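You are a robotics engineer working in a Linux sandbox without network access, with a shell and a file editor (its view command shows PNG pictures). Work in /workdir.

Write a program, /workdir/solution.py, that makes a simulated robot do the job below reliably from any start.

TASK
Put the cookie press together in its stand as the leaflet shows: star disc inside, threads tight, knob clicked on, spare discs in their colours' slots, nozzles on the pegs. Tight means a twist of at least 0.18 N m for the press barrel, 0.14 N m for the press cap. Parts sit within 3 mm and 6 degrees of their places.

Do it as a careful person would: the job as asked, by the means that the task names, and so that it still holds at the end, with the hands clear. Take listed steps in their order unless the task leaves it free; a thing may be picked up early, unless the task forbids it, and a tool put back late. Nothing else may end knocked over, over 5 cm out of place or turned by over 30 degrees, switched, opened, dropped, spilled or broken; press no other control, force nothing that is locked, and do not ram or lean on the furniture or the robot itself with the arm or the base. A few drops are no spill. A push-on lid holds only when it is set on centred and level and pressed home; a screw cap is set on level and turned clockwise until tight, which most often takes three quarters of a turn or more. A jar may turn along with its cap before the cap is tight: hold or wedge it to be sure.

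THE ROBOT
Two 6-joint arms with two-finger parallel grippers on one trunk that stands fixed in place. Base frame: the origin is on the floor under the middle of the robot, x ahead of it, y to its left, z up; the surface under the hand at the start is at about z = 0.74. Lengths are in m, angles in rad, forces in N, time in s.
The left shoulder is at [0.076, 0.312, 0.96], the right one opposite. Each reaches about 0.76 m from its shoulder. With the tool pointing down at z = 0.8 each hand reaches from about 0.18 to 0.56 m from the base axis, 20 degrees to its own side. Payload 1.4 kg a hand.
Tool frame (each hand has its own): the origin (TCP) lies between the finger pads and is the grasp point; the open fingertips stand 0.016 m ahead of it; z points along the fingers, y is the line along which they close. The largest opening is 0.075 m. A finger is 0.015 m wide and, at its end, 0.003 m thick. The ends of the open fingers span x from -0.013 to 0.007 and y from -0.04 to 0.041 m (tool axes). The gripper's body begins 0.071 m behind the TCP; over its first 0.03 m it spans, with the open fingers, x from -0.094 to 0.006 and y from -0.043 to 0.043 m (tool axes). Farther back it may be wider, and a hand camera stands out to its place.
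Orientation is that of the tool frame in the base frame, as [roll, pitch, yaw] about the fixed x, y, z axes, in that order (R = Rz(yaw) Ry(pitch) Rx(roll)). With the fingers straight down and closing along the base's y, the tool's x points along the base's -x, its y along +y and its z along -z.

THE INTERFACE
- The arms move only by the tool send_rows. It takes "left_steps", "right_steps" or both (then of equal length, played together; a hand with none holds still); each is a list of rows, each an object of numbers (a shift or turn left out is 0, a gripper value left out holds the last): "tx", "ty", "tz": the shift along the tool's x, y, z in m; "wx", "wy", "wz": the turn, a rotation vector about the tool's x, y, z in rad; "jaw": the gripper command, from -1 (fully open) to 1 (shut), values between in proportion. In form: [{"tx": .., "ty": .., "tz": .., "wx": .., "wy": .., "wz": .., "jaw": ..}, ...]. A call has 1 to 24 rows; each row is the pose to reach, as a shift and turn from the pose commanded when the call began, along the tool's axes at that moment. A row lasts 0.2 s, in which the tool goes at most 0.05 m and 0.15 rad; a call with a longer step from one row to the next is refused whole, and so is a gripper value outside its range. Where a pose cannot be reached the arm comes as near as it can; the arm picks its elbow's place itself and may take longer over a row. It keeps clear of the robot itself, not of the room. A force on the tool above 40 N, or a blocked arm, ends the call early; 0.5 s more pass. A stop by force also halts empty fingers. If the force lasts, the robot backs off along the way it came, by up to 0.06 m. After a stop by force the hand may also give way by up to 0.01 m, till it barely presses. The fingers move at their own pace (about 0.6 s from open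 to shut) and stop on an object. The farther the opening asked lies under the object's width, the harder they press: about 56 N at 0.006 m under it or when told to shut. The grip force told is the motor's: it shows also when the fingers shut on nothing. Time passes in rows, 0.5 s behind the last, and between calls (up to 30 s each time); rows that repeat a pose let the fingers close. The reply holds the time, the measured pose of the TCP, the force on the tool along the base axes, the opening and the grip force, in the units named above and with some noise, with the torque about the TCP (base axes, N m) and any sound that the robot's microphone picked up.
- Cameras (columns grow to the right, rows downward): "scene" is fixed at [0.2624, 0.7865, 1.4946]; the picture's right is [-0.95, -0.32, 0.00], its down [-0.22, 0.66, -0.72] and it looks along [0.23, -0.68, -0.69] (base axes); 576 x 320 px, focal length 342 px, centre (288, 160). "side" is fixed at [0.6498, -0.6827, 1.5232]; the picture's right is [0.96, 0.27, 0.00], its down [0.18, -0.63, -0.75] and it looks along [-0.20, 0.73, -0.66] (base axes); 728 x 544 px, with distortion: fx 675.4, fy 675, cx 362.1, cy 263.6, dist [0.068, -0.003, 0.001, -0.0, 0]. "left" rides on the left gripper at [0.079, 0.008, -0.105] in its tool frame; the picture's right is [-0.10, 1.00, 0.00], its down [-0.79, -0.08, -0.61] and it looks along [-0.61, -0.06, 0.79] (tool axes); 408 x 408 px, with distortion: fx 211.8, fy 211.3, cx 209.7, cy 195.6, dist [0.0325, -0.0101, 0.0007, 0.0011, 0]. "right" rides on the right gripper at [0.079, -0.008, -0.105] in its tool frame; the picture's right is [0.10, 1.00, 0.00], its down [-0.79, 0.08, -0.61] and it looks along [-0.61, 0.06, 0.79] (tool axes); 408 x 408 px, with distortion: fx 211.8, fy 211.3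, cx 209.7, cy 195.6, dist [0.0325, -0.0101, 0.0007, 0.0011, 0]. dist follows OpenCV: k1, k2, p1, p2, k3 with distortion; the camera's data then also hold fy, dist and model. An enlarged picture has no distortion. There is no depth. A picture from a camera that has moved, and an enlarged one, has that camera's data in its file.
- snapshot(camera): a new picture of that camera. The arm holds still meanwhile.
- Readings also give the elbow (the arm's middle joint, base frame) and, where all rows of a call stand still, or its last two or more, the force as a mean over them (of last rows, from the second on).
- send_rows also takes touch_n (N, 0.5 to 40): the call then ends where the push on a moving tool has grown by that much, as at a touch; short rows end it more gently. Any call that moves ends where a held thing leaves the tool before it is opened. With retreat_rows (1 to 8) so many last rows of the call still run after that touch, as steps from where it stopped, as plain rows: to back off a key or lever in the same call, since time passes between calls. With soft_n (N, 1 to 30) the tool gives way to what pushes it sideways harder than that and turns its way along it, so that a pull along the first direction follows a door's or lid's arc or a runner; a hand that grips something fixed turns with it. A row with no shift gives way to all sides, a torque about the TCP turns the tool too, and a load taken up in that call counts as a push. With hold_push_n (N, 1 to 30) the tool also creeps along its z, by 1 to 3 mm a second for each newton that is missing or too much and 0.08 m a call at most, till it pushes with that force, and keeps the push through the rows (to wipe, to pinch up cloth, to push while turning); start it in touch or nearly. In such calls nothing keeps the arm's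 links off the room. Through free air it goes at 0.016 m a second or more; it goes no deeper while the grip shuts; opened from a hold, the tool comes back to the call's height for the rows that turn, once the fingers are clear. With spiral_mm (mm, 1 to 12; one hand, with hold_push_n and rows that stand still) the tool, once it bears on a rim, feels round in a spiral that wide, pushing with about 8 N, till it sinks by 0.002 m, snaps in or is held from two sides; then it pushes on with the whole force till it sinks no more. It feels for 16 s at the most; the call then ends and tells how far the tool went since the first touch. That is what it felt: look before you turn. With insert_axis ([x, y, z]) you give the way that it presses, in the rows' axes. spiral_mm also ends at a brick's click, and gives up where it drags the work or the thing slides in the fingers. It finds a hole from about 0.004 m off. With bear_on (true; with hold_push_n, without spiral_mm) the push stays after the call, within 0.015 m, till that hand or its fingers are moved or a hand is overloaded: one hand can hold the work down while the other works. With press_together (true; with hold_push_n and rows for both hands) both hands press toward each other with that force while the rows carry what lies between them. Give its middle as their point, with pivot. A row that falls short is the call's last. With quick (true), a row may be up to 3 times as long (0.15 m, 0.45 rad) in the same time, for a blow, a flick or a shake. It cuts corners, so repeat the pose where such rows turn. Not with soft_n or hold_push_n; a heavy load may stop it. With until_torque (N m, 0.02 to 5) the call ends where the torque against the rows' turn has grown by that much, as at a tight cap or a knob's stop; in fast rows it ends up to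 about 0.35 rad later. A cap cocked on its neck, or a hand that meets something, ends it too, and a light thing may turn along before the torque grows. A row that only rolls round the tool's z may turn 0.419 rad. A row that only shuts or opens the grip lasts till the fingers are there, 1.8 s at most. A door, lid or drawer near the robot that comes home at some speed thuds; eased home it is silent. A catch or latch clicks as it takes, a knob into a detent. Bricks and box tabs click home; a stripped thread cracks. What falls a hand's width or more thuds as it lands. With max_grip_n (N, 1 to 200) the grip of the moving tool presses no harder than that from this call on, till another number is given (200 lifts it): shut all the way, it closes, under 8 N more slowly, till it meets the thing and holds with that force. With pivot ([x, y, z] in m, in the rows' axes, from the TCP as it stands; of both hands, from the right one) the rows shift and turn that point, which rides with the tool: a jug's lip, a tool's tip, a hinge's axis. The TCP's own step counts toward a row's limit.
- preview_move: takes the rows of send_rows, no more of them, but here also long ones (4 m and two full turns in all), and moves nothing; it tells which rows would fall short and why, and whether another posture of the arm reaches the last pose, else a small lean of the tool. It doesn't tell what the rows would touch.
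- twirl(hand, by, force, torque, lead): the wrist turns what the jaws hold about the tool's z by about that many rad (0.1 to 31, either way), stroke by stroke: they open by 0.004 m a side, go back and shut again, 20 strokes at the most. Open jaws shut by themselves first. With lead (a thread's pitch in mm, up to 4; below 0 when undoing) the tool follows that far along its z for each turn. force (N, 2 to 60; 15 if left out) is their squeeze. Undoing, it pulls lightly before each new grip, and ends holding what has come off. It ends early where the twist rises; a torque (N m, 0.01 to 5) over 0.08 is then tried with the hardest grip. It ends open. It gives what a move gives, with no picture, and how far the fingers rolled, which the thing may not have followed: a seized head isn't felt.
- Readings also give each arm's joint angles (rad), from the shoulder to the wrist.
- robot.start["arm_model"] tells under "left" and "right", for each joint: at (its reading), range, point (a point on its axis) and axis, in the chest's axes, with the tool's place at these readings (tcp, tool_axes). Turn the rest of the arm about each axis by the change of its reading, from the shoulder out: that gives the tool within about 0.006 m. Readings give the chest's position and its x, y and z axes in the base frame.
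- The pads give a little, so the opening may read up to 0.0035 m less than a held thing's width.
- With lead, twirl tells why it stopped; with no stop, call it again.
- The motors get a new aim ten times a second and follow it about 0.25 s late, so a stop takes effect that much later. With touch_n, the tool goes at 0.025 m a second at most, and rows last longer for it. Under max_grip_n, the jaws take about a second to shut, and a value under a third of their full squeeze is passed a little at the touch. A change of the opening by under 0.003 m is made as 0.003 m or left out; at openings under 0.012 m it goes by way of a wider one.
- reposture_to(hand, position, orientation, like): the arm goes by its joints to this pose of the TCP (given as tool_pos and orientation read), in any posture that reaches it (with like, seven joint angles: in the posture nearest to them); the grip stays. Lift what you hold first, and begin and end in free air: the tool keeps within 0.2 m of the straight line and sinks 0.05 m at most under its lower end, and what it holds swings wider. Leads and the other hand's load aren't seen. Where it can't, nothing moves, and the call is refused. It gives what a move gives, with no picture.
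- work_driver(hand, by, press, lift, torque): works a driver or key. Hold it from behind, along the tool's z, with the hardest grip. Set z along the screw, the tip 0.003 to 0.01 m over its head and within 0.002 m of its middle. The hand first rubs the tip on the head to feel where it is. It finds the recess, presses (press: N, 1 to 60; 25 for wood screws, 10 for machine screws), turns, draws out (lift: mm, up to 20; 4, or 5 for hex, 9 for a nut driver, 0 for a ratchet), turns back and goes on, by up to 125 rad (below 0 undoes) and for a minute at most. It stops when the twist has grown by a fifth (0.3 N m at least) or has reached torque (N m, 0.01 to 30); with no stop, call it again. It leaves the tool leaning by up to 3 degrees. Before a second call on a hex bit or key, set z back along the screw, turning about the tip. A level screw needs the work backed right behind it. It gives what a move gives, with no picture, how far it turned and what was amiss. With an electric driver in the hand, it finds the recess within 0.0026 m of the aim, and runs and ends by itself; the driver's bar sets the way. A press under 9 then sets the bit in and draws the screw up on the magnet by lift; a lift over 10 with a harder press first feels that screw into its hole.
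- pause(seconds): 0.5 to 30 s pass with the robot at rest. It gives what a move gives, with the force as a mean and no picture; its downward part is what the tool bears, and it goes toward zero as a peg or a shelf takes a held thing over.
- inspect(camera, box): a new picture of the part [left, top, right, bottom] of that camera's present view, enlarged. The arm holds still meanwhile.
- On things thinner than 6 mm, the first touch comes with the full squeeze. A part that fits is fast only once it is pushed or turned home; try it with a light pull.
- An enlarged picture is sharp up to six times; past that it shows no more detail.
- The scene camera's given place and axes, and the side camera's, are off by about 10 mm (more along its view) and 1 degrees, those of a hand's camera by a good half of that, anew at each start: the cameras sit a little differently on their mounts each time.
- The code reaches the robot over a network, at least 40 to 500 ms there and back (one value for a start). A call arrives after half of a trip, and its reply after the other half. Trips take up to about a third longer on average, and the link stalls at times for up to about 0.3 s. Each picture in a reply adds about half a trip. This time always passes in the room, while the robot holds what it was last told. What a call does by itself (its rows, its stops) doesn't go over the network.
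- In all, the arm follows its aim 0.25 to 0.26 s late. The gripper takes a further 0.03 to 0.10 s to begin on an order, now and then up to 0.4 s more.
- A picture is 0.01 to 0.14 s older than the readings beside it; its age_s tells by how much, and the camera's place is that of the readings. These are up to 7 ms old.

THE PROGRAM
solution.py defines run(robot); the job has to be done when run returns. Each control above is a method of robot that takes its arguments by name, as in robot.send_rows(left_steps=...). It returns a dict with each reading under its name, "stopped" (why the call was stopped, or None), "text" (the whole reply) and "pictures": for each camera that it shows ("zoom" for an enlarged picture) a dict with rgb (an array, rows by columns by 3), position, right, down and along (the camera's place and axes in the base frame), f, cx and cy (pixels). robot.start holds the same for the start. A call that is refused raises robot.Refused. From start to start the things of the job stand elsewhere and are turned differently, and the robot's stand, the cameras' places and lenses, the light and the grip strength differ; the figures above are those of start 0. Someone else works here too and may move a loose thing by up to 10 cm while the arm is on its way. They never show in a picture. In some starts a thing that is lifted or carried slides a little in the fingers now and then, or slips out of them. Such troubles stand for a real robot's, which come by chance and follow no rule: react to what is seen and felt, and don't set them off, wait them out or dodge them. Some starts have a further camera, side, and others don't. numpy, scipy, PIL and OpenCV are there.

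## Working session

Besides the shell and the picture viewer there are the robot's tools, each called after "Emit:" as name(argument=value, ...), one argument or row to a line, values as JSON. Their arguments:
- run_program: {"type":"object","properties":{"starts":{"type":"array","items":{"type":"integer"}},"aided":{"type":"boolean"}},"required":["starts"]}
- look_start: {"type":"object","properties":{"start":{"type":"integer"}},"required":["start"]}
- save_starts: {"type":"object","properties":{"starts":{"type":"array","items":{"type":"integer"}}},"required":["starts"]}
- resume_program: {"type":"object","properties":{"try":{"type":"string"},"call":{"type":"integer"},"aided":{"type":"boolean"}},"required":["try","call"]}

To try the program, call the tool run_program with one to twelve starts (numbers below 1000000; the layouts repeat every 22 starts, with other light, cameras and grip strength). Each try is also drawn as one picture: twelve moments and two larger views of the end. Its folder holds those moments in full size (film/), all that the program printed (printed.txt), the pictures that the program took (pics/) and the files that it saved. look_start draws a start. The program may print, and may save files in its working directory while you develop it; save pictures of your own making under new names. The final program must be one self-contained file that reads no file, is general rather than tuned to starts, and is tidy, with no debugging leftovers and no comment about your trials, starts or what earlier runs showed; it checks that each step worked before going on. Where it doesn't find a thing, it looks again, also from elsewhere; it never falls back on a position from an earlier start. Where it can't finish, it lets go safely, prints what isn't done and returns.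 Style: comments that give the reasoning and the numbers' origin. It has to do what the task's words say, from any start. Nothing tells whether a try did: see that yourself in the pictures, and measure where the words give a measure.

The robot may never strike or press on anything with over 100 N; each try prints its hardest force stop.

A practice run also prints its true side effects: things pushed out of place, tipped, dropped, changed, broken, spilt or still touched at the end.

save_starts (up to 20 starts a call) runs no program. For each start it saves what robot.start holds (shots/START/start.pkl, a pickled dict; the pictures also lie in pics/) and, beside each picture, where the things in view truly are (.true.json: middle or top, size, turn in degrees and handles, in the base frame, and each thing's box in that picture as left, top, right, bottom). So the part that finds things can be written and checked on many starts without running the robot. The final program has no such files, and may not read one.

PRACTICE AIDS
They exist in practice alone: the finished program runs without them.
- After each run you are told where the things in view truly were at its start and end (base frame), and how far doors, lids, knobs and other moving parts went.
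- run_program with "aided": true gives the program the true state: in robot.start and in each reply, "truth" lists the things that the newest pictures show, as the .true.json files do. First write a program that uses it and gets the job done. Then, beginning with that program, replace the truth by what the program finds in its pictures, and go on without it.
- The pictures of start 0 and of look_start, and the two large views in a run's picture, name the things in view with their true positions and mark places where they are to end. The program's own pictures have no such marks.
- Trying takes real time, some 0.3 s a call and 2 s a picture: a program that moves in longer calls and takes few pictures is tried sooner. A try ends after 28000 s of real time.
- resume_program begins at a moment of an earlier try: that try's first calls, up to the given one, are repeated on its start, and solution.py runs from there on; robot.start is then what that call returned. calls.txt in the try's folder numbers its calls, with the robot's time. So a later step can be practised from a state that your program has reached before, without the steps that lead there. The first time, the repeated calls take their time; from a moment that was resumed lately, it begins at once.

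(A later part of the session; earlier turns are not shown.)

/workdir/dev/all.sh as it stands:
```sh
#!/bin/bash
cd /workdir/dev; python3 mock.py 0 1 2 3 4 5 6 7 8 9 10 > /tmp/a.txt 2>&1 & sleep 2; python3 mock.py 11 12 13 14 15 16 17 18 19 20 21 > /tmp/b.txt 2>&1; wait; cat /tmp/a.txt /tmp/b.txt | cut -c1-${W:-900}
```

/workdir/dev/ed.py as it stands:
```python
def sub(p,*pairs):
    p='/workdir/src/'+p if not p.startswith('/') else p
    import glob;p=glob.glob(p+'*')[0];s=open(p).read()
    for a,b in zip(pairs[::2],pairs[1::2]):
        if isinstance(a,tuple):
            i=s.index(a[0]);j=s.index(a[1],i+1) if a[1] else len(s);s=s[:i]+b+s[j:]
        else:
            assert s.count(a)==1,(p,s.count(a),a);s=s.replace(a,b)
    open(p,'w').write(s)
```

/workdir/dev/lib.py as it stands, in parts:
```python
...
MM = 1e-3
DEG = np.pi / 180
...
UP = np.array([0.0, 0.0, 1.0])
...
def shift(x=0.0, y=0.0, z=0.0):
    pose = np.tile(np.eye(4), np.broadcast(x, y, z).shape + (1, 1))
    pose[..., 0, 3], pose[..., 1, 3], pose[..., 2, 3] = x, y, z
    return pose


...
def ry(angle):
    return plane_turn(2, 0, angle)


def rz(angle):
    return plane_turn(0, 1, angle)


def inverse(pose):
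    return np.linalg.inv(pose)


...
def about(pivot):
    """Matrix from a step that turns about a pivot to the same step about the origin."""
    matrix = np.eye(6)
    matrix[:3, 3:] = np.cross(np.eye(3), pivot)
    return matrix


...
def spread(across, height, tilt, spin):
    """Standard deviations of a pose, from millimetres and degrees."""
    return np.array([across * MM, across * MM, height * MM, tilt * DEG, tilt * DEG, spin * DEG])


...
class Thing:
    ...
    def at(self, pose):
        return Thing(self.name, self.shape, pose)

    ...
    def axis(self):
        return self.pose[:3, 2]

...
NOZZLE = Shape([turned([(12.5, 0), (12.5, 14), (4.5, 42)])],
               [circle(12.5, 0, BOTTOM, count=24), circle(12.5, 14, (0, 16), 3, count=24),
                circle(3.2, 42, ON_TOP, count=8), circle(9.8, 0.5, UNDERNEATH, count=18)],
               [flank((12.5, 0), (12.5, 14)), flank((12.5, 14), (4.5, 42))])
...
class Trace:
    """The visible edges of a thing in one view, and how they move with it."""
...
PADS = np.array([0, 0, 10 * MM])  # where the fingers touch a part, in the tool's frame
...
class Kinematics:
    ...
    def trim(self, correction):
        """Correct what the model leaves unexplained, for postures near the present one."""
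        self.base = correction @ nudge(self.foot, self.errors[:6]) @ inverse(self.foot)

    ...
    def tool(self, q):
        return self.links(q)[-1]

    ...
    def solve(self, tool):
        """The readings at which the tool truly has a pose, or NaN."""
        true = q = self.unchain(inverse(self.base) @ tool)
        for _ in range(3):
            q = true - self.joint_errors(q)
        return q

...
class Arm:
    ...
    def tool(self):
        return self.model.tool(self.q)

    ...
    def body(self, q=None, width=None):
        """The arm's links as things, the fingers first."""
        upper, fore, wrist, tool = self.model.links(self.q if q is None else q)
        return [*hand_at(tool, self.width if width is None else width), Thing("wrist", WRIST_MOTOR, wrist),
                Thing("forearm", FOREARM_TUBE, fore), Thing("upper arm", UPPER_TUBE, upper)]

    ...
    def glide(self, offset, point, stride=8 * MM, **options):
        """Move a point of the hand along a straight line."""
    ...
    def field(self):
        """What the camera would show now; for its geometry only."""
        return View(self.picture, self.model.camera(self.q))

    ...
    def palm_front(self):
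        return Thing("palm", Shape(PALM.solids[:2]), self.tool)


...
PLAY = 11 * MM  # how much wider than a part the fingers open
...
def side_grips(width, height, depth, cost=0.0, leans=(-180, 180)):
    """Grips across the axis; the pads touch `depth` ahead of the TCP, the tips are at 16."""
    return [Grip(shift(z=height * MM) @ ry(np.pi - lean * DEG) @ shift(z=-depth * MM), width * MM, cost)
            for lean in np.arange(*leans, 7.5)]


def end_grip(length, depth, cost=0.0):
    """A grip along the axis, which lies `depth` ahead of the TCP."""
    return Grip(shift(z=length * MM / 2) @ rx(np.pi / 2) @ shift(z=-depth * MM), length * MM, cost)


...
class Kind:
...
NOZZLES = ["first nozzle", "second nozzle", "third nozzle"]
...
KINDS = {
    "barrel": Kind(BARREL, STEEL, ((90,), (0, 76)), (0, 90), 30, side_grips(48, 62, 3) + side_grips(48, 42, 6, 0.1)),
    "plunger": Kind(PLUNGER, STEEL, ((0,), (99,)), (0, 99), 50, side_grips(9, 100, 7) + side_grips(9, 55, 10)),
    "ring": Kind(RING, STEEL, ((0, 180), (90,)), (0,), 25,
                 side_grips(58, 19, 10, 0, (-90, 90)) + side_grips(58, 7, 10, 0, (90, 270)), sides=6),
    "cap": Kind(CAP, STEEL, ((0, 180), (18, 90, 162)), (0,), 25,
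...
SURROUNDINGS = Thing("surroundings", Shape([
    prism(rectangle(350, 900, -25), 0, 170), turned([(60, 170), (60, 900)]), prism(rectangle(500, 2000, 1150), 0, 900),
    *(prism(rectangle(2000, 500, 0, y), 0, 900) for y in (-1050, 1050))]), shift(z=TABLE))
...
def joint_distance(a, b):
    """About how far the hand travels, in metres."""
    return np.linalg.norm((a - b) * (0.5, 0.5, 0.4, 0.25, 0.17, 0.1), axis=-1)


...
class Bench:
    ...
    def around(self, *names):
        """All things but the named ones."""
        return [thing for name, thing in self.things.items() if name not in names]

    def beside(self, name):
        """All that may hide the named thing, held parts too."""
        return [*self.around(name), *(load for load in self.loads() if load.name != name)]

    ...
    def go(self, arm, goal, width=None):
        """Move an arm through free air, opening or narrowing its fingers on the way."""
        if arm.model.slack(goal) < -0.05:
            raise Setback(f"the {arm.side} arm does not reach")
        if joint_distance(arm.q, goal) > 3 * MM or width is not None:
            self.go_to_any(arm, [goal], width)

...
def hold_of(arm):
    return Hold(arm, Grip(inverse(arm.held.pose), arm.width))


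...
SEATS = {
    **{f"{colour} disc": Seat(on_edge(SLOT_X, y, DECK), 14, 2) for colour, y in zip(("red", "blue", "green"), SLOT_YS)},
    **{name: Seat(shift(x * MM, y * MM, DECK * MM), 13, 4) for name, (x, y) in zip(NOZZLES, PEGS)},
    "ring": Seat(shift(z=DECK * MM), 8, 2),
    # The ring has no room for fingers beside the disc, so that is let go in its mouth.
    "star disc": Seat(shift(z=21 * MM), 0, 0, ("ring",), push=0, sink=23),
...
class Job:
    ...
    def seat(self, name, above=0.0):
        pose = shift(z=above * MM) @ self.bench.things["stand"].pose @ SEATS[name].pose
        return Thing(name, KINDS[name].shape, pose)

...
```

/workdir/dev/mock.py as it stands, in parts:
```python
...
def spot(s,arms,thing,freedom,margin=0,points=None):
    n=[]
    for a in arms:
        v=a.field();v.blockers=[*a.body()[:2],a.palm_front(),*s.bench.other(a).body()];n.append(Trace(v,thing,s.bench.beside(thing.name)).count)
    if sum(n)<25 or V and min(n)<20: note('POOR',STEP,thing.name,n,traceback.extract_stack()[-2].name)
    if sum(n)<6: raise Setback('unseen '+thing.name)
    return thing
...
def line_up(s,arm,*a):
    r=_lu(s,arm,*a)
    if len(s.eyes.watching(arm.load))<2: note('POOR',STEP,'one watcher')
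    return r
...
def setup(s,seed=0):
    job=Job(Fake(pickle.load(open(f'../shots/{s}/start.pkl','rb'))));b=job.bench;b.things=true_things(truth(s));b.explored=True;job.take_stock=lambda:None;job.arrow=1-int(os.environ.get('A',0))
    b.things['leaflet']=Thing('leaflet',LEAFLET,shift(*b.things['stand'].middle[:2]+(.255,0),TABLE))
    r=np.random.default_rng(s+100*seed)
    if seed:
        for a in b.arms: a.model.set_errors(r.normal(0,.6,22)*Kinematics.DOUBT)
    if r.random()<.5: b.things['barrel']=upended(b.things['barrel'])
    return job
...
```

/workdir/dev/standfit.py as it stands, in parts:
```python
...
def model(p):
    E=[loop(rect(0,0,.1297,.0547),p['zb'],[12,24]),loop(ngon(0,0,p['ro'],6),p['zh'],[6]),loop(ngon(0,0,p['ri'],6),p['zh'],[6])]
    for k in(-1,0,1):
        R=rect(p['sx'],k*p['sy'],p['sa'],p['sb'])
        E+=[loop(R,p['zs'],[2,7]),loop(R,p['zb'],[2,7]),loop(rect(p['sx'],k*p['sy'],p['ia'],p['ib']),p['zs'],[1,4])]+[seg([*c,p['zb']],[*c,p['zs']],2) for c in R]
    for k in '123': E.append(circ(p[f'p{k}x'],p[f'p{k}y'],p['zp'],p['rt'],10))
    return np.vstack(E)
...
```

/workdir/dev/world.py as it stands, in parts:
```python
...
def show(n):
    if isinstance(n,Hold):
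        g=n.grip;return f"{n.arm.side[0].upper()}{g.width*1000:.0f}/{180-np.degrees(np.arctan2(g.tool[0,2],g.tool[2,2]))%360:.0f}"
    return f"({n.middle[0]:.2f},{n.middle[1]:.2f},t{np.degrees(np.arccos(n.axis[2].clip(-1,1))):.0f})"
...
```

```bash
cd /workdir/dev; cat > e3.py <<'E'
from ed import sub
sub('35',
('    **dict.fromkeys(NOZZLES','}'),
'''    **dict.fromkeys(NOZZLES, nozzle_kind()),
''',
'''STEEL = (''','''def nozzle_kind():
    """Its cylinder is just long enough for two hands: one from the tip's side, one from the base's."""
    grips = [grip for depth, cost in ((11, 0), (13.5, 0.4))
             for grip in side_grips(25, 13, depth, cost, (-60, 60)) + side_grips(25, 4.5, depth + 0.5, cost, (60, 300))]
    return Kind(NOZZLE, STEEL, ((0,), (106,)), (0, 106), 15, [*grips, end_grip(42, 12, 1.5)])


STEEL = (''')
sub('60',
'def stances(arm, tools, opening, obstacles):','def stances(arm, tools, opening, obstacles, rise=LIFT):',
'shift(z=0.03) @ tools','shift(z=rise) @ tools',
'NOTCH = 8','LIFT = 30 * MM  # a part is lifted so far straight up, at least, before it is carried off\nNOTCH = 8',
'def stance(self, hold, thing, nearby=0.0):','def stance(self, hold, thing, rise=LIFT):',
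'''        postures, costs = stances(hold.arm, tools, hold.grip.opening, [*self.bench.around(thing.name), thing, SURROUNDINGS])
        best = np.argmin(costs + nearby * np.nan_to_num(joint_distance(postures, hold.arm.q)))
        return postures[best], costs[best]
''','''        obstacles = [*self.bench.around(thing.name), thing, SURROUNDINGS]
        postures, costs = stances(hold.arm, tools, hold.grip.opening, obstacles, rise)
        return postures[costs.argmin()], costs.min()
''',
'def plan(self, start, seat, whim):','def plan(self, start, seat, rise, whim):',
'''                guesses = stances(arm, (nodes[i].pose @ tools[own]).reshape(-1, 4, 4), PLAY, [])[1]''',
'''                guesses = stances(arm, (nodes[i].pose @ tools[own]).reshape(-1, 4, 4), PLAY, [], rises[i])[1]''',
'''        # First guess the costs''','''        rises = [rise if node is seat else LIFT for node in nodes]

        # First guess the costs''',
'''for i in held])

        rises''','''for i in held])
        rises''',
'''            return fees[j] + self.stance(*(nodes[k] for k in sorted((i, j), key=lambda k: k not in held)))[1]
''','''            hold, place = (i, j) if i in held else (j, i)
            return fees[j] + self.stance(nodes[hold], nodes[place], rises[place])[1]
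''')
sub('70','hold.arm.glide(0.03 * UP, PADS)','hold.arm.glide(LIFT * UP, PADS)',
'''    def line_up(self, arm, goal, entry, guides):''','''    def line_up(self, arm, goal, seat, guides):''',
'''        posture, _ = self.planner.stance(hold_of(arm), goal)
        self.bench.go(arm, arm.model.solve(shift(z=entry + 0.018) @ arm.model.tool(posture)))
''','''        posture, _ = self.planner.stance(hold_of(arm), goal, seat.rise)
        entry = seat.entry * MM
        self.bench.go(arm, arm.model.solve(shift(z=entry + 0.018) @ arm.model.tool(posture)))
''')
sub('80','''    wrench: list = None  # the grips to screw it by
''','''    wrench: list = None  # the grips to screw it by

    @property
    def rise(self):
        """How far above its place the hand must be able to hold the part."""
        return self.entry * MM + 0.02
''',
'self.planner.plan(start, target, 0.3 *','self.planner.plan(start, target, SEATS[target.name].rise, 0.3 *',
'arm, goal, seat.entry * MM, [self','arm, goal, seat, [self',
'arm.glide(0.03 * UP if','arm.glide(LIFT * UP if')
sub('65',('        seen = self.spot([arm], stand','    def watching'),
'''        if Trace(arm.field(), stand, [*self.bench.beside("stand"), *arm.body()[:2], arm.palm_front()]).count > 60:
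            seen = self.spot([arm], stand, about(point - stand.middle) * spread(2.5, 2, 0.4, 0.6), 0.08, point[None])
            arm.model.trim(stand.pose @ inverse(seen.pose))

''')
E
python3 e3.py; cat > t30.py <<'E'
from mock import *
for s in map(int,sys.argv[1:]):
    job=setup(s);b=job.bench;p=job.planner
    n=[n for n in NOZZLES if b.things[n].axis[2]<.5][0];th=b.things[n];k=KINDS[n]
    for d in('red','green','blue'): b.things[d+' disc']=job.seat(d+' disc')
    o=[];t0=time.time()
    for yaw in range(0,360,30):
        t=th.at(shift(*th.middle)@rz(yaw*DEG)@ry(106*DEG)@shift(*-k.shape.middle));b.things[n]=t
        st,c=p.plan(t,job.seat(n),.033,0);o.append(f'{c:.1f}'+''.join(show(x)[0]+'e'*int(x.grip.width>.04) if isinstance(x,Hold) else '^' if x.axis[2]>.5 else '_' for x in st[:-1]))
    print(s,*o,f'{(time.time()-t0)/12:.0f}s',flush=True)
E
python3 t30.py 3 4 5 7 & sleep 1; python3 t30.py 12 13 14 18; wait
```

```text
12 1.8LR 1.7LR 1.6LR 1.4LR 1.5LR 1.5LR 1.5LR 1.5LR 1.5LR 1.4LR 1.4LR 1.7LR 2s
3 2.1LR 1.7LR 2.0LR 2.2LR 2.8LR 3.7L_RL 3.3L_RL 3.4L_RL 3.4L_RL 4.3L_LR 2.7LR 2.1LR 6s
13 3.2LR^L 3.0LR^L 3.6LR^L 3.1LR^L 3.4L_RL 3.4L_RL 3.4L_RL 4.0L_RL 3.2L_RL 3.4L_RL 2.7LR^L 2.9LR^L 5s
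4 1.9LR 1.7LR 1.7LR 1.5LR 1.5LR 1.5LR 1.5LR 1.5LR 1.5LR 1.5LR 1.5LR 1.6LR 1s
14 3.7LR 2.8LR 3.0LR 3.3LR^L 4.2L_RL 4.1L_RL inf inf 4.1L_RL 4.2L_RL 3.3LR^L 2.9LR 3s
5 2.0LR 2.3LR 4.3LR 2.3LR 3.1LR 3.2L_LR 3.2L_LR 3.2L_LR 2.4LR 1.8LR 5.7LR^R 2.2LR 4s
18 1.7LR 1.7LR 1.7LR 1.7LR 1.5LR 1.5LR 1.6LR 1.6LR 1.6LR 1.6LR 1.5LR 1.6LR 1s
7 1.6LR 1.7LR 1.6LR 1.6LR 1.5LR 1.6LR 1.6LR 1.6LR 1.6LR 1.6LR 1.5LR 1.6LR 1s
```

```bash
cd /workdir/dev; S=1 W=420 bash all.sh
```

```text
0 27s ok | 
1 21s ok | sweep 1.1 left 21 37.5 | sweep 1.1 left 21 37.5
2 32s ok | 
3 26s ok | 
4 34s ok | 
5 37s ok | third nozzle 3.2 L25/-67 (0.32,0.22,t106) L25/-120 R25/45 | third nozzle 3.1 (0.32,0.22,t106) L25/-120 R25/45
6 17s ok | POOR barrel one watcher | POOR barrel stand [22] register | plunger 4.4 R9/-60 (0.30,-0.22,t0) L9/38
7 27s ok | POOR barrel one watcher
8 23s ok | POOR barrel one watcher
9 30s ok | 
10 20s ok | 
11 28s ok | 
12 28s ok | POOR cap plunger [0, 23] line_up
13 26s ok | 
14 23s Not done: third nozzle | third nozzle inf  | SETBACK no way to get the third nozzle to its place fit>insert>bring
15 28s ok | 
16 24s ok | 
17 20s ok | 
18 22s ok | 
19 26s ok | 
20 23s ok | 
21 29s ok | 
```

Emit:
run_program(
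  starts=[44,45,47,49,50,51,57,58],
  aided=true,
)

```text
start 44: the program ran to its end; ended at 823 s after 722 calls; force stops 0; side effects: disc star is still touched; picture: runs/033_start44/film.png
truly, at the start (base frame, m): cookie press stand middle [0.466, 0.108, 0.756], turned 25.0 degrees; six-sided press ring middle [0.439, 0.327, 0.76], turned -178.0 degrees; star disc middle [0.485, -0.21, 0.761], turned 106.0 degrees; heart disc middle [0.535, -0.21, 0.773], turned 86.0 degrees; flower disc middle [0.615, -0.216, 0.773], turned 86.0 degrees; bar disc middle [0.575, -0.213, 0.773], turned 86.0 degrees; press plunger middle [0.606, -0.061, 0.806], turned 175.0 degrees; icing nozzle middle [0.444, 0.449, 0.771], turned 94.0 degrees; icing nozzle middle [0.534, 0.353, 0.771], turned -140.0 degrees; icing nozzle middle [0.495, 0.415, 0.771], turned -91.0 degrees; press barrel middle [0.568, 0.479, 0.774], turned -144.0 degrees; press cap middle [0.622, 0.326, 0.758], turned 102.0 degrees; press knob middle [0.467, -0.107, 0.763], turned 100.0 degrees; plain drying board middle [0.518, 0.378, 0.745], turned -86.0 degrees; striped tea towel middle [0.57, -0.38, 0.763], its own corners [[0.57, -0.412, 0.741], [0.68, -0.32, 0.749], [0.567, -0.325, 0.779], [0.414, -0.469, 0.741]], 21% lying open
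truly, at the end (base frame, m): cookie press stand middle [0.466, 0.108, 0.756], turned 25.0 degrees; six-sided press ring middle [0.465, 0.108, 0.768], turned 145.0 degrees; star disc middle [0.325, -0.048, 1.023], turned 9.0 degrees; heart disc middle [0.529, 0.174, 0.782], turned 25.0 degrees; flower disc middle [0.547, 0.146, 0.782], turned 25.0 degrees; bar disc middle [0.559, 0.116, 0.781], turned -155.0 degrees; press plunger middle [0.607, -0.061, 0.806], turned 175.0 degrees; icing nozzle middle [0.377, 0.096, 0.779], turned -5.0 degrees; icing nozzle middle [0.38, 0.044, 0.779], turned 140.0 degrees; icing nozzle middle [0.42, 0.062, 0.779], turned -150.0 degrees; press barrel middle [0.564, 0.478, 0.774], turned -157.0 degrees; press cap middle [0.622, 0.326, 0.758], turned 102.0 degrees; press knob middle [0.467, -0.107, 0.763], turned 100.0 degrees; slotted drying board middle [0.56, -0.157, 0.752], turned -94.0 degrees
Setback: the red disc does not sit right
Setback: the green disc does not sit right
Setback: it found no way there; nothing moved
Setback: it found no way there; nothing moved
Setback: it found no way there; nothing moved
Setback: it found no way there; nothing moved
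Setback: it found no way there; nothing moved
Setback: it found no way there; nothing moved
Setback: it found no way there; nothing moved
Not done: star disc, barrel, plunger, cap, knob

start 45: the program ran to its end; ended at 1204 s after 881 calls; force stops 0; side effects: press barrel is still touched; picture: runs/033_start45/film.png
truly, at the start (base frame, m): cookie press stand middle [0.589, 0.056, 0.756], turned -94.0 degrees; six-sided press ring middle [0.472, 0.266, 0.76], turned 60.0 degrees; star disc middle [0.476, -0.267, 0.761], turned 114.0 degrees; heart disc middle [0.526, -0.261, 0.773], turned 94.0 degrees; flower disc middle [0.605, -0.256, 0.773], turned 94.0 degrees; bar disc middle [0.565, -0.259, 0.773], turned 94.0 degrees; press plunger middle [0.564, -0.158, 0.806], turned -54.0 degrees; icing nozzle middle [0.471, 0.402, 0.771], turned -25.0 degrees; icing nozzle middle [0.462, 0.343, 0.771], turned 160.0 degrees; icing nozzle middle [0.53, 0.394, 0.771], turned 49.0 degrees; press barrel middle [0.601, 0.378, 0.774], turned 36.0 degrees; press cap middle [0.568, 0.278, 0.758], turned 75.0 degrees; press knob middle [0.449, -0.131, 0.763], turned 9.0 degrees; striped tea towel middle [0.57, -0.43, 0.763], its own corners [[0.57, -0.462, 0.741], [0.68, -0.37, 0.749], [0.567, -0.375, 0.779], [0.414, -0.519, 0.741]], 21% lying open; plain drying board middle [0.54, 0.357, 0.745], turned -85.0 degrees; slotted drying board middle [0.542, -0.205, 0.752], turned -86.0 degrees
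truly, at the end (base frame, m): cookie press stand middle [0.589, 0.056, 0.756], turned -94.0 degrees; six-sided press ring middle [0.589, 0.055, 0.768], turned 25.0 degrees; star disc middle [0.589, 0.056, 0.762], turned 163.0 degrees; heart disc middle [0.615, -0.032, 0.782], turned 85.0 degrees; flower disc middle [0.581, -0.029, 0.781], turned 86.0 degrees; bar disc middle [0.548, -0.027, 0.782], turned -94.0 degrees; press plunger middle [0.563, -0.159, 0.806], turned -54.0 degrees; icing nozzle middle [0.568, 0.118, 0.779], turned -50.0 degrees; icing nozzle middle [0.572, 0.162, 0.779], turned 154.0 degrees; icing nozzle middle [0.62, 0.139, 0.779], turned 51.0 degrees; press barrel middle [0.479, 0.054, 0.98], turned 79.0 degrees; press cap middle [0.568, 0.278, 0.758], turned 75.0 degrees; press knob middle [0.448, -0.13, 0.763], turned 9.0 degrees; cookie press leaflet middle [0.781, 0.112, 0.873], turned -90.0 degrees; slotted drying board middle [0.54, -0.205, 0.752], turned -87.0 degrees; plain drying board middle [0.541, 0.357, 0.745], turned -85.0 degrees
Setback: the right arm does not reach
Setback: the red disc does not sit right
Setback: the blue disc does not sit right
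Setback: the second nozzle is not where it should be
Setback: it found no way there; nothing moved
Setback: no free way for the right arm
Setback: no free way for the right arm
Setback: no free way for the right arm
Setback: no free way for the right arm
Setback: no free way for the right arm
Setback: no free way for the right arm
Not done: barrel, plunger, cap, knob

start 47: the program ran to its end; ended at 552 s after 438 calls; force stops 0; side effects: nozzle is still touched; picture: runs/033_start47/film.png
truly, at the start (base frame, m): cookie press stand middle [0.501, 0.12, 0.756], turned -27.0 degrees; six-sided press ring middle [0.478, 0.355, 0.76], turned -140.0 degrees; star disc middle [0.474, -0.235, 0.761], turned 114.0 degrees; heart disc middle [0.523, -0.229, 0.773], turned 94.0 degrees; flower disc middle [0.603, -0.224, 0.773], turned 94.0 degrees; bar disc middle [0.563, -0.226, 0.773], turned 94.0 degrees; press plunger middle [0.335, -0.087, 0.753], turned 106.0 degrees; icing nozzle middle [0.676, 0.383, 0.75], turned 128.0 degrees; icing nozzle middle [0.545, 0.451, 0.771], turned 3.0 degrees; icing nozzle middle [0.437, 0.441, 0.771], turned -34.0 degrees; press barrel middle [0.608, 0.451, 0.774], turned -130.0 degrees; press cap middle [0.576, 0.293, 0.756], turned -164.0 degrees; press knob middle [0.517, -0.11, 0.763], turned -125.0 degrees; plain drying board middle [0.509, 0.408, 0.745], turned -100.0 degrees; striped tea towel middle [0.57, -0.38, 0.763], its own corners [[0.57, -0.412, 0.741], [0.68, -0.32, 0.749], [0.567, -0.325, 0.779], [0.414, -0.469, 0.741]], 21% lying open
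truly, at the end (base frame, m): cookie press stand middle [0.501, 0.12, 0.756], turned -27.0 degrees; six-sided press ring middle [0.478, 0.355, 0.76], turned -140.0 degrees; star disc middle [0.471, -0.234, 0.761], turned 113.0 degrees; heart disc middle [0.594, 0.11, 0.781], turned 153.0 degrees; flower disc middle [0.58, 0.079, 0.781], turned 152.0 degrees; bar disc middle [0.563, 0.05, 0.781], turned 153.0 degrees; press plunger middle [0.335, -0.087, 0.753], turned 106.0 degrees; icing nozzle middle [0.428, -0.114, 0.933], turned -68.0 degrees; icing nozzle middle [0.395, 0.147, 0.779], turned -40.0 degrees; icing nozzle middle [0.436, 0.126, 0.779], turned -101.0 degrees; press barrel middle [0.605, 0.447, 0.773], turned -130.0 degrees; press cap middle [0.576, 0.293, 0.756], turned -164.0 degrees; press knob middle [0.515, -0.11, 0.763], turned -126.0 degrees; slotted drying board middle [0.538, -0.173, 0.752], turned -87.0 degrees; striped tea towel middle [0.57, -0.38, 0.763], its own corners [[0.57, -0.412, 0.741], [0.68, -0.32, 0.749], [0.567, -0.325, 0.779], [0.414, -0.469, 0.741]], 21% lying open; cookie press leaflet middle [0.774, 0.088, 0.873], turned -91.0 degrees
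Setback: it found no way there; nothing moved
Setback: no free way for the right arm
Setback: no free way for the right arm
Setback: no free way for the right arm
Setback: no free way for the right arm
Setback: no free way for the right arm
Setback: no free way for the right arm
Not done: third nozzle, ring, star disc, barrel, plunger, cap, knob

start 49: the program ran to its end; ended at 2008 s after 1653 calls; force stops 0; side effects: none; picture: runs/033_start49/film.png
truly, at the start (base frame, m): cookie press stand middle [0.48, -0.015, 0.756], turned -163.0 degrees; six-sided press ring middle [0.47, 0.237, 0.76], turned 102.0 degrees; star disc middle [0.413, -0.325, 0.761], turned 111.0 degrees; heart disc middle [0.463, -0.321, 0.773], turned 91.0 degrees; flower disc middle [0.543, -0.32, 0.773], turned 91.0 degrees; bar disc middle [0.503, -0.321, 0.773], turned 91.0 degrees; press plunger middle [0.449, -0.222, 0.806], turned -162.0 degrees; icing nozzle middle [0.487, 0.363, 0.771], turned -143.0 degrees; icing nozzle middle [0.449, 0.309, 0.771], turned -135.0 degrees; icing nozzle middle [0.657, 0.237, 0.75], turned -101.0 degrees; press barrel middle [0.604, 0.406, 0.773], turned 88.0 degrees; press cap middle [0.624, 0.326, 0.758], turned 13.0 degrees; press knob middle [0.586, -0.359, 0.763], turned 39.0 degrees; plain drying board middle [0.528, 0.295, 0.745], turned -90.0 degrees; striped tea towel middle [0.57, -0.48, 0.763], its own corners [[0.57, -0.512, 0.741], [0.68, -0.42, 0.749], [0.567, -0.425, 0.779], [0.414, -0.569, 0.741]], 21% lying open; slotted drying board middle [0.482, -0.266, 0.752], turned -89.0 degrees
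truly, at the end (base frame, m): cookie press stand middle [0.48, -0.015, 0.756], turned -164.0 degrees; six-sided press ring middle [0.48, -0.015, 0.768], turned 73.0 degrees; star disc middle [0.48, -0.015, 0.762], turned -109.0 degrees; heart disc middle [0.404, -0.072, 0.781], turned -163.0 degrees; flower disc middle [0.394, -0.041, 0.782], turned -164.0 degrees; bar disc middle [0.388, -0.008, 0.782], turned 17.0 degrees; press plunger middle [0.48, -0.015, 0.819], turned -147.0 degrees; icing nozzle middle [0.53, 0.024, 0.779], turned 158.0 degrees; icing nozzle middle [0.574, 0.036, 0.779], turned -126.0 degrees; icing nozzle middle [0.57, -0.017, 0.779], turned -140.0 degrees; press barrel middle [0.48, -0.015, 0.805], turned 155.0 degrees; press cap middle [0.48, -0.015, 0.844], turned -54.0 degrees; press knob middle [0.48, -0.015, 0.877], turned 101.0 degrees; slotted drying board middle [0.484, -0.266, 0.752], turned -89.0 degrees; striped tea towel middle [0.57, -0.48, 0.763], its own corners [[0.57, -0.512, 0.741], [0.68, -0.42, 0.749], [0.567, -0.425, 0.779], [0.414, -0.569, 0.741]], 21% lying open; plain drying board middle [0.528, 0.295, 0.745], turned -90.0 degrees
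Setback: the blue disc does not sit right
Setback: the blue disc does not sit right
Setback: the green disc does not sit right
Setback: it found no way there; nothing moved
Setback: the right arm was stopped: stopped in row 9 (right hand): the held thing left the tool; the commanded pose is now the measured one
The cookie press is put together.

start 50: the program ran to its end; ended at 574 s after 565 calls; force stops 0; side effects: disc flower is still touched; picture: runs/033_start50/film.png
truly, at the start (base frame, m): cookie press stand middle [0.57, 0.171, 0.756], turned 104.0 degrees; six-sided press ring middle [0.448, 0.429, 0.76], turned 81.0 degrees; star disc middle [0.437, -0.19, 0.761], turned 117.0 degrees; heart disc middle [0.486, -0.181, 0.773], turned 97.0 degrees; flower disc middle [0.565, -0.171, 0.773], turned 97.0 degrees; bar disc middle [0.526, -0.176, 0.773], turned 97.0 degrees; press plunger middle [0.706, -0.165, 0.753], turned -88.0 degrees; icing nozzle middle [0.43, 0.496, 0.771], turned -162.0 degrees; icing nozzle middle [0.521, 0.551, 0.771], turned 43.0 degrees; icing nozzle middle [0.512, 0.503, 0.771], turned 89.0 degrees; press barrel middle [0.631, 0.517, 0.774], turned -156.0 degrees; press cap middle [0.552, 0.428, 0.758], turned -35.0 degrees; press knob middle [0.45, -0.098, 0.763], turned 52.0 degrees; striped tea towel middle [0.57, -0.33, 0.763], its own corners [[0.57, -0.362, 0.741], [0.68, -0.27, 0.749], [0.567, -0.275, 0.779], [0.414, -0.419, 0.741]], 21% lying open; plain drying board middle [0.529, 0.453, 0.745], turned -91.0 degrees; slotted drying board middle [0.499, -0.124, 0.752], turned -83.0 degrees
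truly, at the end (base frame, m): cookie press stand middle [0.57, 0.171, 0.756], turned 104.0 degrees; six-sided press ring middle [0.448, 0.429, 0.76], turned 81.0 degrees; star disc middle [0.436, -0.19, 0.761], turned 117.0 degrees; heart disc middle [0.515, 0.249, 0.781], turned 104.0 degrees; flower disc middle [0.436, 0.135, 1.031], turned -158.0 degrees; bar disc middle [0.525, -0.176, 0.774], turned 97.0 degrees; press plunger middle [0.706, -0.165, 0.753], turned -88.0 degrees; icing nozzle middle [0.43, 0.496, 0.771], turned -162.0 degrees; icing nozzle middle [0.521, 0.551, 0.771], turned 43.0 degrees; icing nozzle middle [0.512, 0.503, 0.771], turned 89.0 degrees; press barrel middle [0.631, 0.517, 0.774], turned -156.0 degrees; press cap middle [0.552, 0.428, 0.758], turned -35.0 degrees; press knob middle [0.449, -0.098, 0.763], turned 52.0 degrees; slotted drying board middle [0.499, -0.124, 0.752], turned -83.0 degrees; cookie press leaflet middle [0.787, 0.115, 0.873], turned -86.0 degrees; plain drying board middle [0.529, 0.453, 0.745], turned -91.0 degrees
Setback: the red disc does not sit right
Setback: the red disc does not sit right
Setback: the red disc does not sit right
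Setback: it found no way there; nothing moved
Setback: it found no way there; nothing moved
Setback: it found no way there; nothing moved
Setback: it found no way there; nothing moved
Setback: it found no way there; nothing moved
Setback: it found no way there; nothing moved
Setback: it found no way there; nothing moved
Not done: blue disc, green disc, first nozzle, second nozzle, third nozzle, ring, star disc, barrel, plunger, cap, knob

start 51: the program ran to its end; ended at 561 s after 540 calls; force stops 0; side effects: nozzle is still touched; picture: runs/033_start51/film.png
truly, at the start (base frame, m): cookie press stand middle [0.519, 0.092, 0.756], turned 142.0 degrees; six-sided press ring middle [0.427, 0.298, 0.76], turned -156.0 degrees; star disc middle [0.475, -0.267, 0.761], turned 114.0 degrees; heart disc middle [0.525, -0.26, 0.773], turned 94.0 degrees; flower disc middle [0.604, -0.255, 0.773], turned 94.0 degrees; bar disc middle [0.564, -0.257, 0.773], turned 94.0 degrees; press plunger middle [0.634, -0.105, 0.806], turned 5.0 degrees; icing nozzle middle [0.439, 0.514, 0.75], turned 167.0 degrees; icing nozzle middle [0.427, 0.398, 0.771], turned 4.0 degrees; icing nozzle middle [0.527, 0.427, 0.771], turned 96.0 degrees; press barrel middle [0.613, 0.437, 0.774], turned -165.0 degrees; press cap middle [0.581, 0.316, 0.758], turned -41.0 degrees; press knob middle [0.429, -0.037, 0.753], turned 71.0 degrees; plain drying board middle [0.528, 0.345, 0.745], turned -90.0 degrees; striped tea towel middle [0.57, -0.43, 0.763], its own corners [[0.57, -0.462, 0.741], [0.68, -0.37, 0.749], [0.567, -0.375, 0.779], [0.414, -0.519, 0.741]], 21% lying open; slotted drying board middle [0.541, -0.204, 0.752], turned -86.0 degrees
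truly, at the end (base frame, m): cookie press stand middle [0.519, 0.092, 0.756], turned 142.0 degrees; six-sided press ring middle [0.427, 0.298, 0.76], turned -156.0 degrees; star disc middle [0.472, -0.266, 0.761], turned 113.0 degrees; heart disc middle [0.426, 0.122, 0.782], turned 142.0 degrees; flower disc middle [0.449, 0.147, 0.781], turned 142.0 degrees; bar disc middle [0.469, 0.172, 0.781], turned 143.0 degrees; press plunger middle [0.633, -0.106, 0.806], turned 4.0 degrees; icing nozzle middle [0.48, 0.1, 0.962], turned 155.0 degrees; icing nozzle middle [0.58, 0.075, 0.779], turned -89.0 degrees; icing nozzle middle [0.616, 0.047, 0.779], turned 81.0 degrees; press barrel middle [0.61, 0.441, 0.774], turned 128.0 degrees; press cap middle [0.581, 0.316, 0.758], turned -41.0 degrees; press knob middle [0.429, -0.037, 0.753], turned 71.0 degrees; plain drying board middle [0.528, 0.345, 0.745], turned -90.0 degrees; cookie press leaflet middle [0.782, 0.013, 0.873], turned -87.0 degrees; slotted drying board middle [0.539, -0.204, 0.752], turned -87.0 degrees
truly, parts that move: small pan clasp turns from 0 (shut) to 90 (open) degrees: 90 at the start, 90 to 90 on the way, 90 at the end
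Setback: the left arm was stopped: stopped in row 10 (left hand): the held thing left the tool; the commanded pose is now the measured one
Setback: the third nozzle is not where it should be
Setback: it found no way there; nothing moved
Setback: no free way for the right arm
Setback: no free way for the right arm
Setback: no free way for the right arm
Setback: no free way for the right arm
Setback: no free way for the right arm
Setback: no free way for the right arm
Not done: third nozzle, ring, star disc, barrel, plunger, cap, knob

start 57: the program ran to its end; ended at 506 s after 482 calls; force stops 0; side effects: nozzle is still touched; picture: runs/033_start57/film.png
truly, at the start (base frame, m): cookie press stand middle [0.56, 0.117, 0.756], turned -120.0 degrees; six-sided press ring middle [0.529, 0.397, 0.76], turned -33.0 degrees; star disc middle [0.463, -0.225, 0.761], turned 113.0 degrees; heart disc middle [0.513, -0.22, 0.773], turned 93.0 degrees; flower disc middle [0.593, -0.216, 0.773], turned 93.0 degrees; bar disc middle [0.553, -0.218, 0.773], turned 93.0 degrees; press plunger middle [0.328, -0.102, 0.753], turned 133.0 degrees; icing nozzle middle [0.573, 0.302, 0.771], turned 115.0 degrees; icing nozzle middle [0.599, 0.547, 0.75], turned 43.0 degrees; icing nozzle middle [0.436, 0.484, 0.771], turned 77.0 degrees; press barrel middle [0.515, 0.51, 0.772], turned 95.0 degrees; press cap middle [0.638, 0.403, 0.757], turned 130.0 degrees; press knob middle [0.619, -0.122, 0.763], turned 6.0 degrees; plain drying board middle [0.528, 0.395, 0.745], turned -90.0 degrees; striped tea towel middle [0.57, -0.38, 0.763], its own corners [[0.57, -0.412, 0.741], [0.68, -0.32, 0.749], [0.567, -0.325, 0.779], [0.414, -0.469, 0.741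]], 21% lying open
truly, at the end (base frame, m): cookie press stand middle [0.56, 0.117, 0.756], turned -120.0 degrees; six-sided press ring middle [0.529, 0.397, 0.76], turned -33.0 degrees; star disc middle [0.462, -0.225, 0.761], turned 112.0 degrees; heart disc middle [0.543, 0.022, 0.782], turned -120.0 degrees; flower disc middle [0.514, 0.04, 0.782], turned 61.0 degrees; bar disc middle [0.487, 0.058, 0.782], turned -120.0 degrees; press plunger middle [0.328, -0.102, 0.753], turned 133.0 degrees; icing nozzle middle [0.591, 0.219, 0.779], turned 99.0 degrees; icing nozzle middle [0.401, -0.043, 1.019], turned 3.0 degrees; icing nozzle middle [0.568, 0.182, 0.779], turned 62.0 degrees; press barrel middle [0.515, 0.51, 0.772], turned 93.0 degrees; press cap middle [0.638, 0.403, 0.757], turned 130.0 degrees; press knob middle [0.618, -0.122, 0.763], turned 6.0 degrees; slotted drying board middle [0.53, -0.164, 0.752], turned -87.0 degrees; striped tea towel middle [0.57, -0.38, 0.763], its own corners [[0.57, -0.412, 0.741], [0.68, -0.32, 0.749], [0.567, -0.325, 0.779], [0.414, -0.469, 0.741]], 21% lying open
Setback: it found no way there; nothing moved
Setback: no free way for the right arm
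Setback: no free way for the right arm
Setback: no free way for the right arm
Setback: no free way for the right arm
Setback: no free way for the right arm
Setback: no free way for the right arm
Not done: third nozzle, ring, star disc, barrel, plunger, cap, knob

start 58: the program ran to its end; ended at 282 s after 206 calls; force stops 0; side effects: none; picture: runs/033_start58/film.png
truly, at the start (base frame, m): cookie press stand middle [0.474, 0.184, 0.756], turned -160.0 degrees; six-sided press ring middle [0.449, 0.381, 0.76], turned 95.0 degrees; star disc middle [0.433, -0.161, 0.761], turned 104.0 degrees; heart disc middle [0.483, -0.163, 0.773], turned 84.0 degrees; flower disc middle [0.563, -0.172, 0.773], turned 84.0 degrees; bar disc middle [0.523, -0.168, 0.773], turned 84.0 degrees; press plunger middle [0.539, -0.048, 0.806], turned -120.0 degrees; icing nozzle middle [0.454, 0.514, 0.771], turned 83.0 degrees; icing nozzle middle [0.424, 0.454, 0.771], turned -120.0 degrees; icing nozzle middle [0.684, 0.443, 0.75], turned -75.0 degrees; press barrel middle [0.562, 0.43, 0.774], turned -125.0 degrees; press cap middle [0.553, 0.341, 0.758], turned 140.0 degrees; press knob middle [0.44, -0.048, 0.763], turned 9.0 degrees; striped tea towel middle [0.57, -0.33, 0.763], its own corners [[0.57, -0.362, 0.741], [0.68, -0.27, 0.749], [0.567, -0.275, 0.779], [0.414, -0.419, 0.741]], 21% lying open; plain drying board middle [0.514, 0.431, 0.745], turned -97.0 degrees; slotted drying board middle [0.509, -0.111, 0.752], turned -96.0 degrees
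truly, at the end (base frame, m): cookie press stand middle [0.474, 0.184, 0.756], turned -160.0 degrees; six-sided press ring middle [0.449, 0.381, 0.76], turned 95.0 degrees; star disc middle [0.433, -0.161, 0.761], turned 104.0 degrees; heart disc middle [0.483, -0.163, 0.773], turned 84.0 degrees; flower disc middle [0.563, -0.172, 0.773], turned 84.0 degrees; bar disc middle [0.523, -0.168, 0.773], turned 84.0 degrees; press plunger middle [0.539, -0.048, 0.806], turned -120.0 degrees; icing nozzle middle [0.454, 0.514, 0.771], turned 83.0 degrees; icing nozzle middle [0.424, 0.454, 0.771], turned -120.0 degrees; icing nozzle middle [0.684, 0.443, 0.75], turned -75.0 degrees; press barrel middle [0.562, 0.43, 0.774], turned -125.0 degrees; press cap middle [0.553, 0.341, 0.758], turned 140.0 degrees; press knob middle [0.44, -0.048, 0.763], turned 9.0 degrees; plain drying board middle [0.514, 0.431, 0.745], turned -97.0 degrees; striped tea towel middle [0.57, -0.33, 0.763], its own corners [[0.57, -0.362, 0.741], [0.68, -0.27, 0.749], [0.567, -0.275, 0.779], [0.414, -0.419, 0.741]], 21% lying open
Setback: the stand is not to be seen
Setback: the stand is not to be seen
Setback: the stand is not to be seen
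Setback: the stand is not to be seen
Setback: the stand is not to be seen
Setback: the stand is not to be seen
Not done: red disc, blue disc, green disc, first nozzle, second nozzle, third nozzle, ring, star disc, barrel, plunger, cap, knob
```

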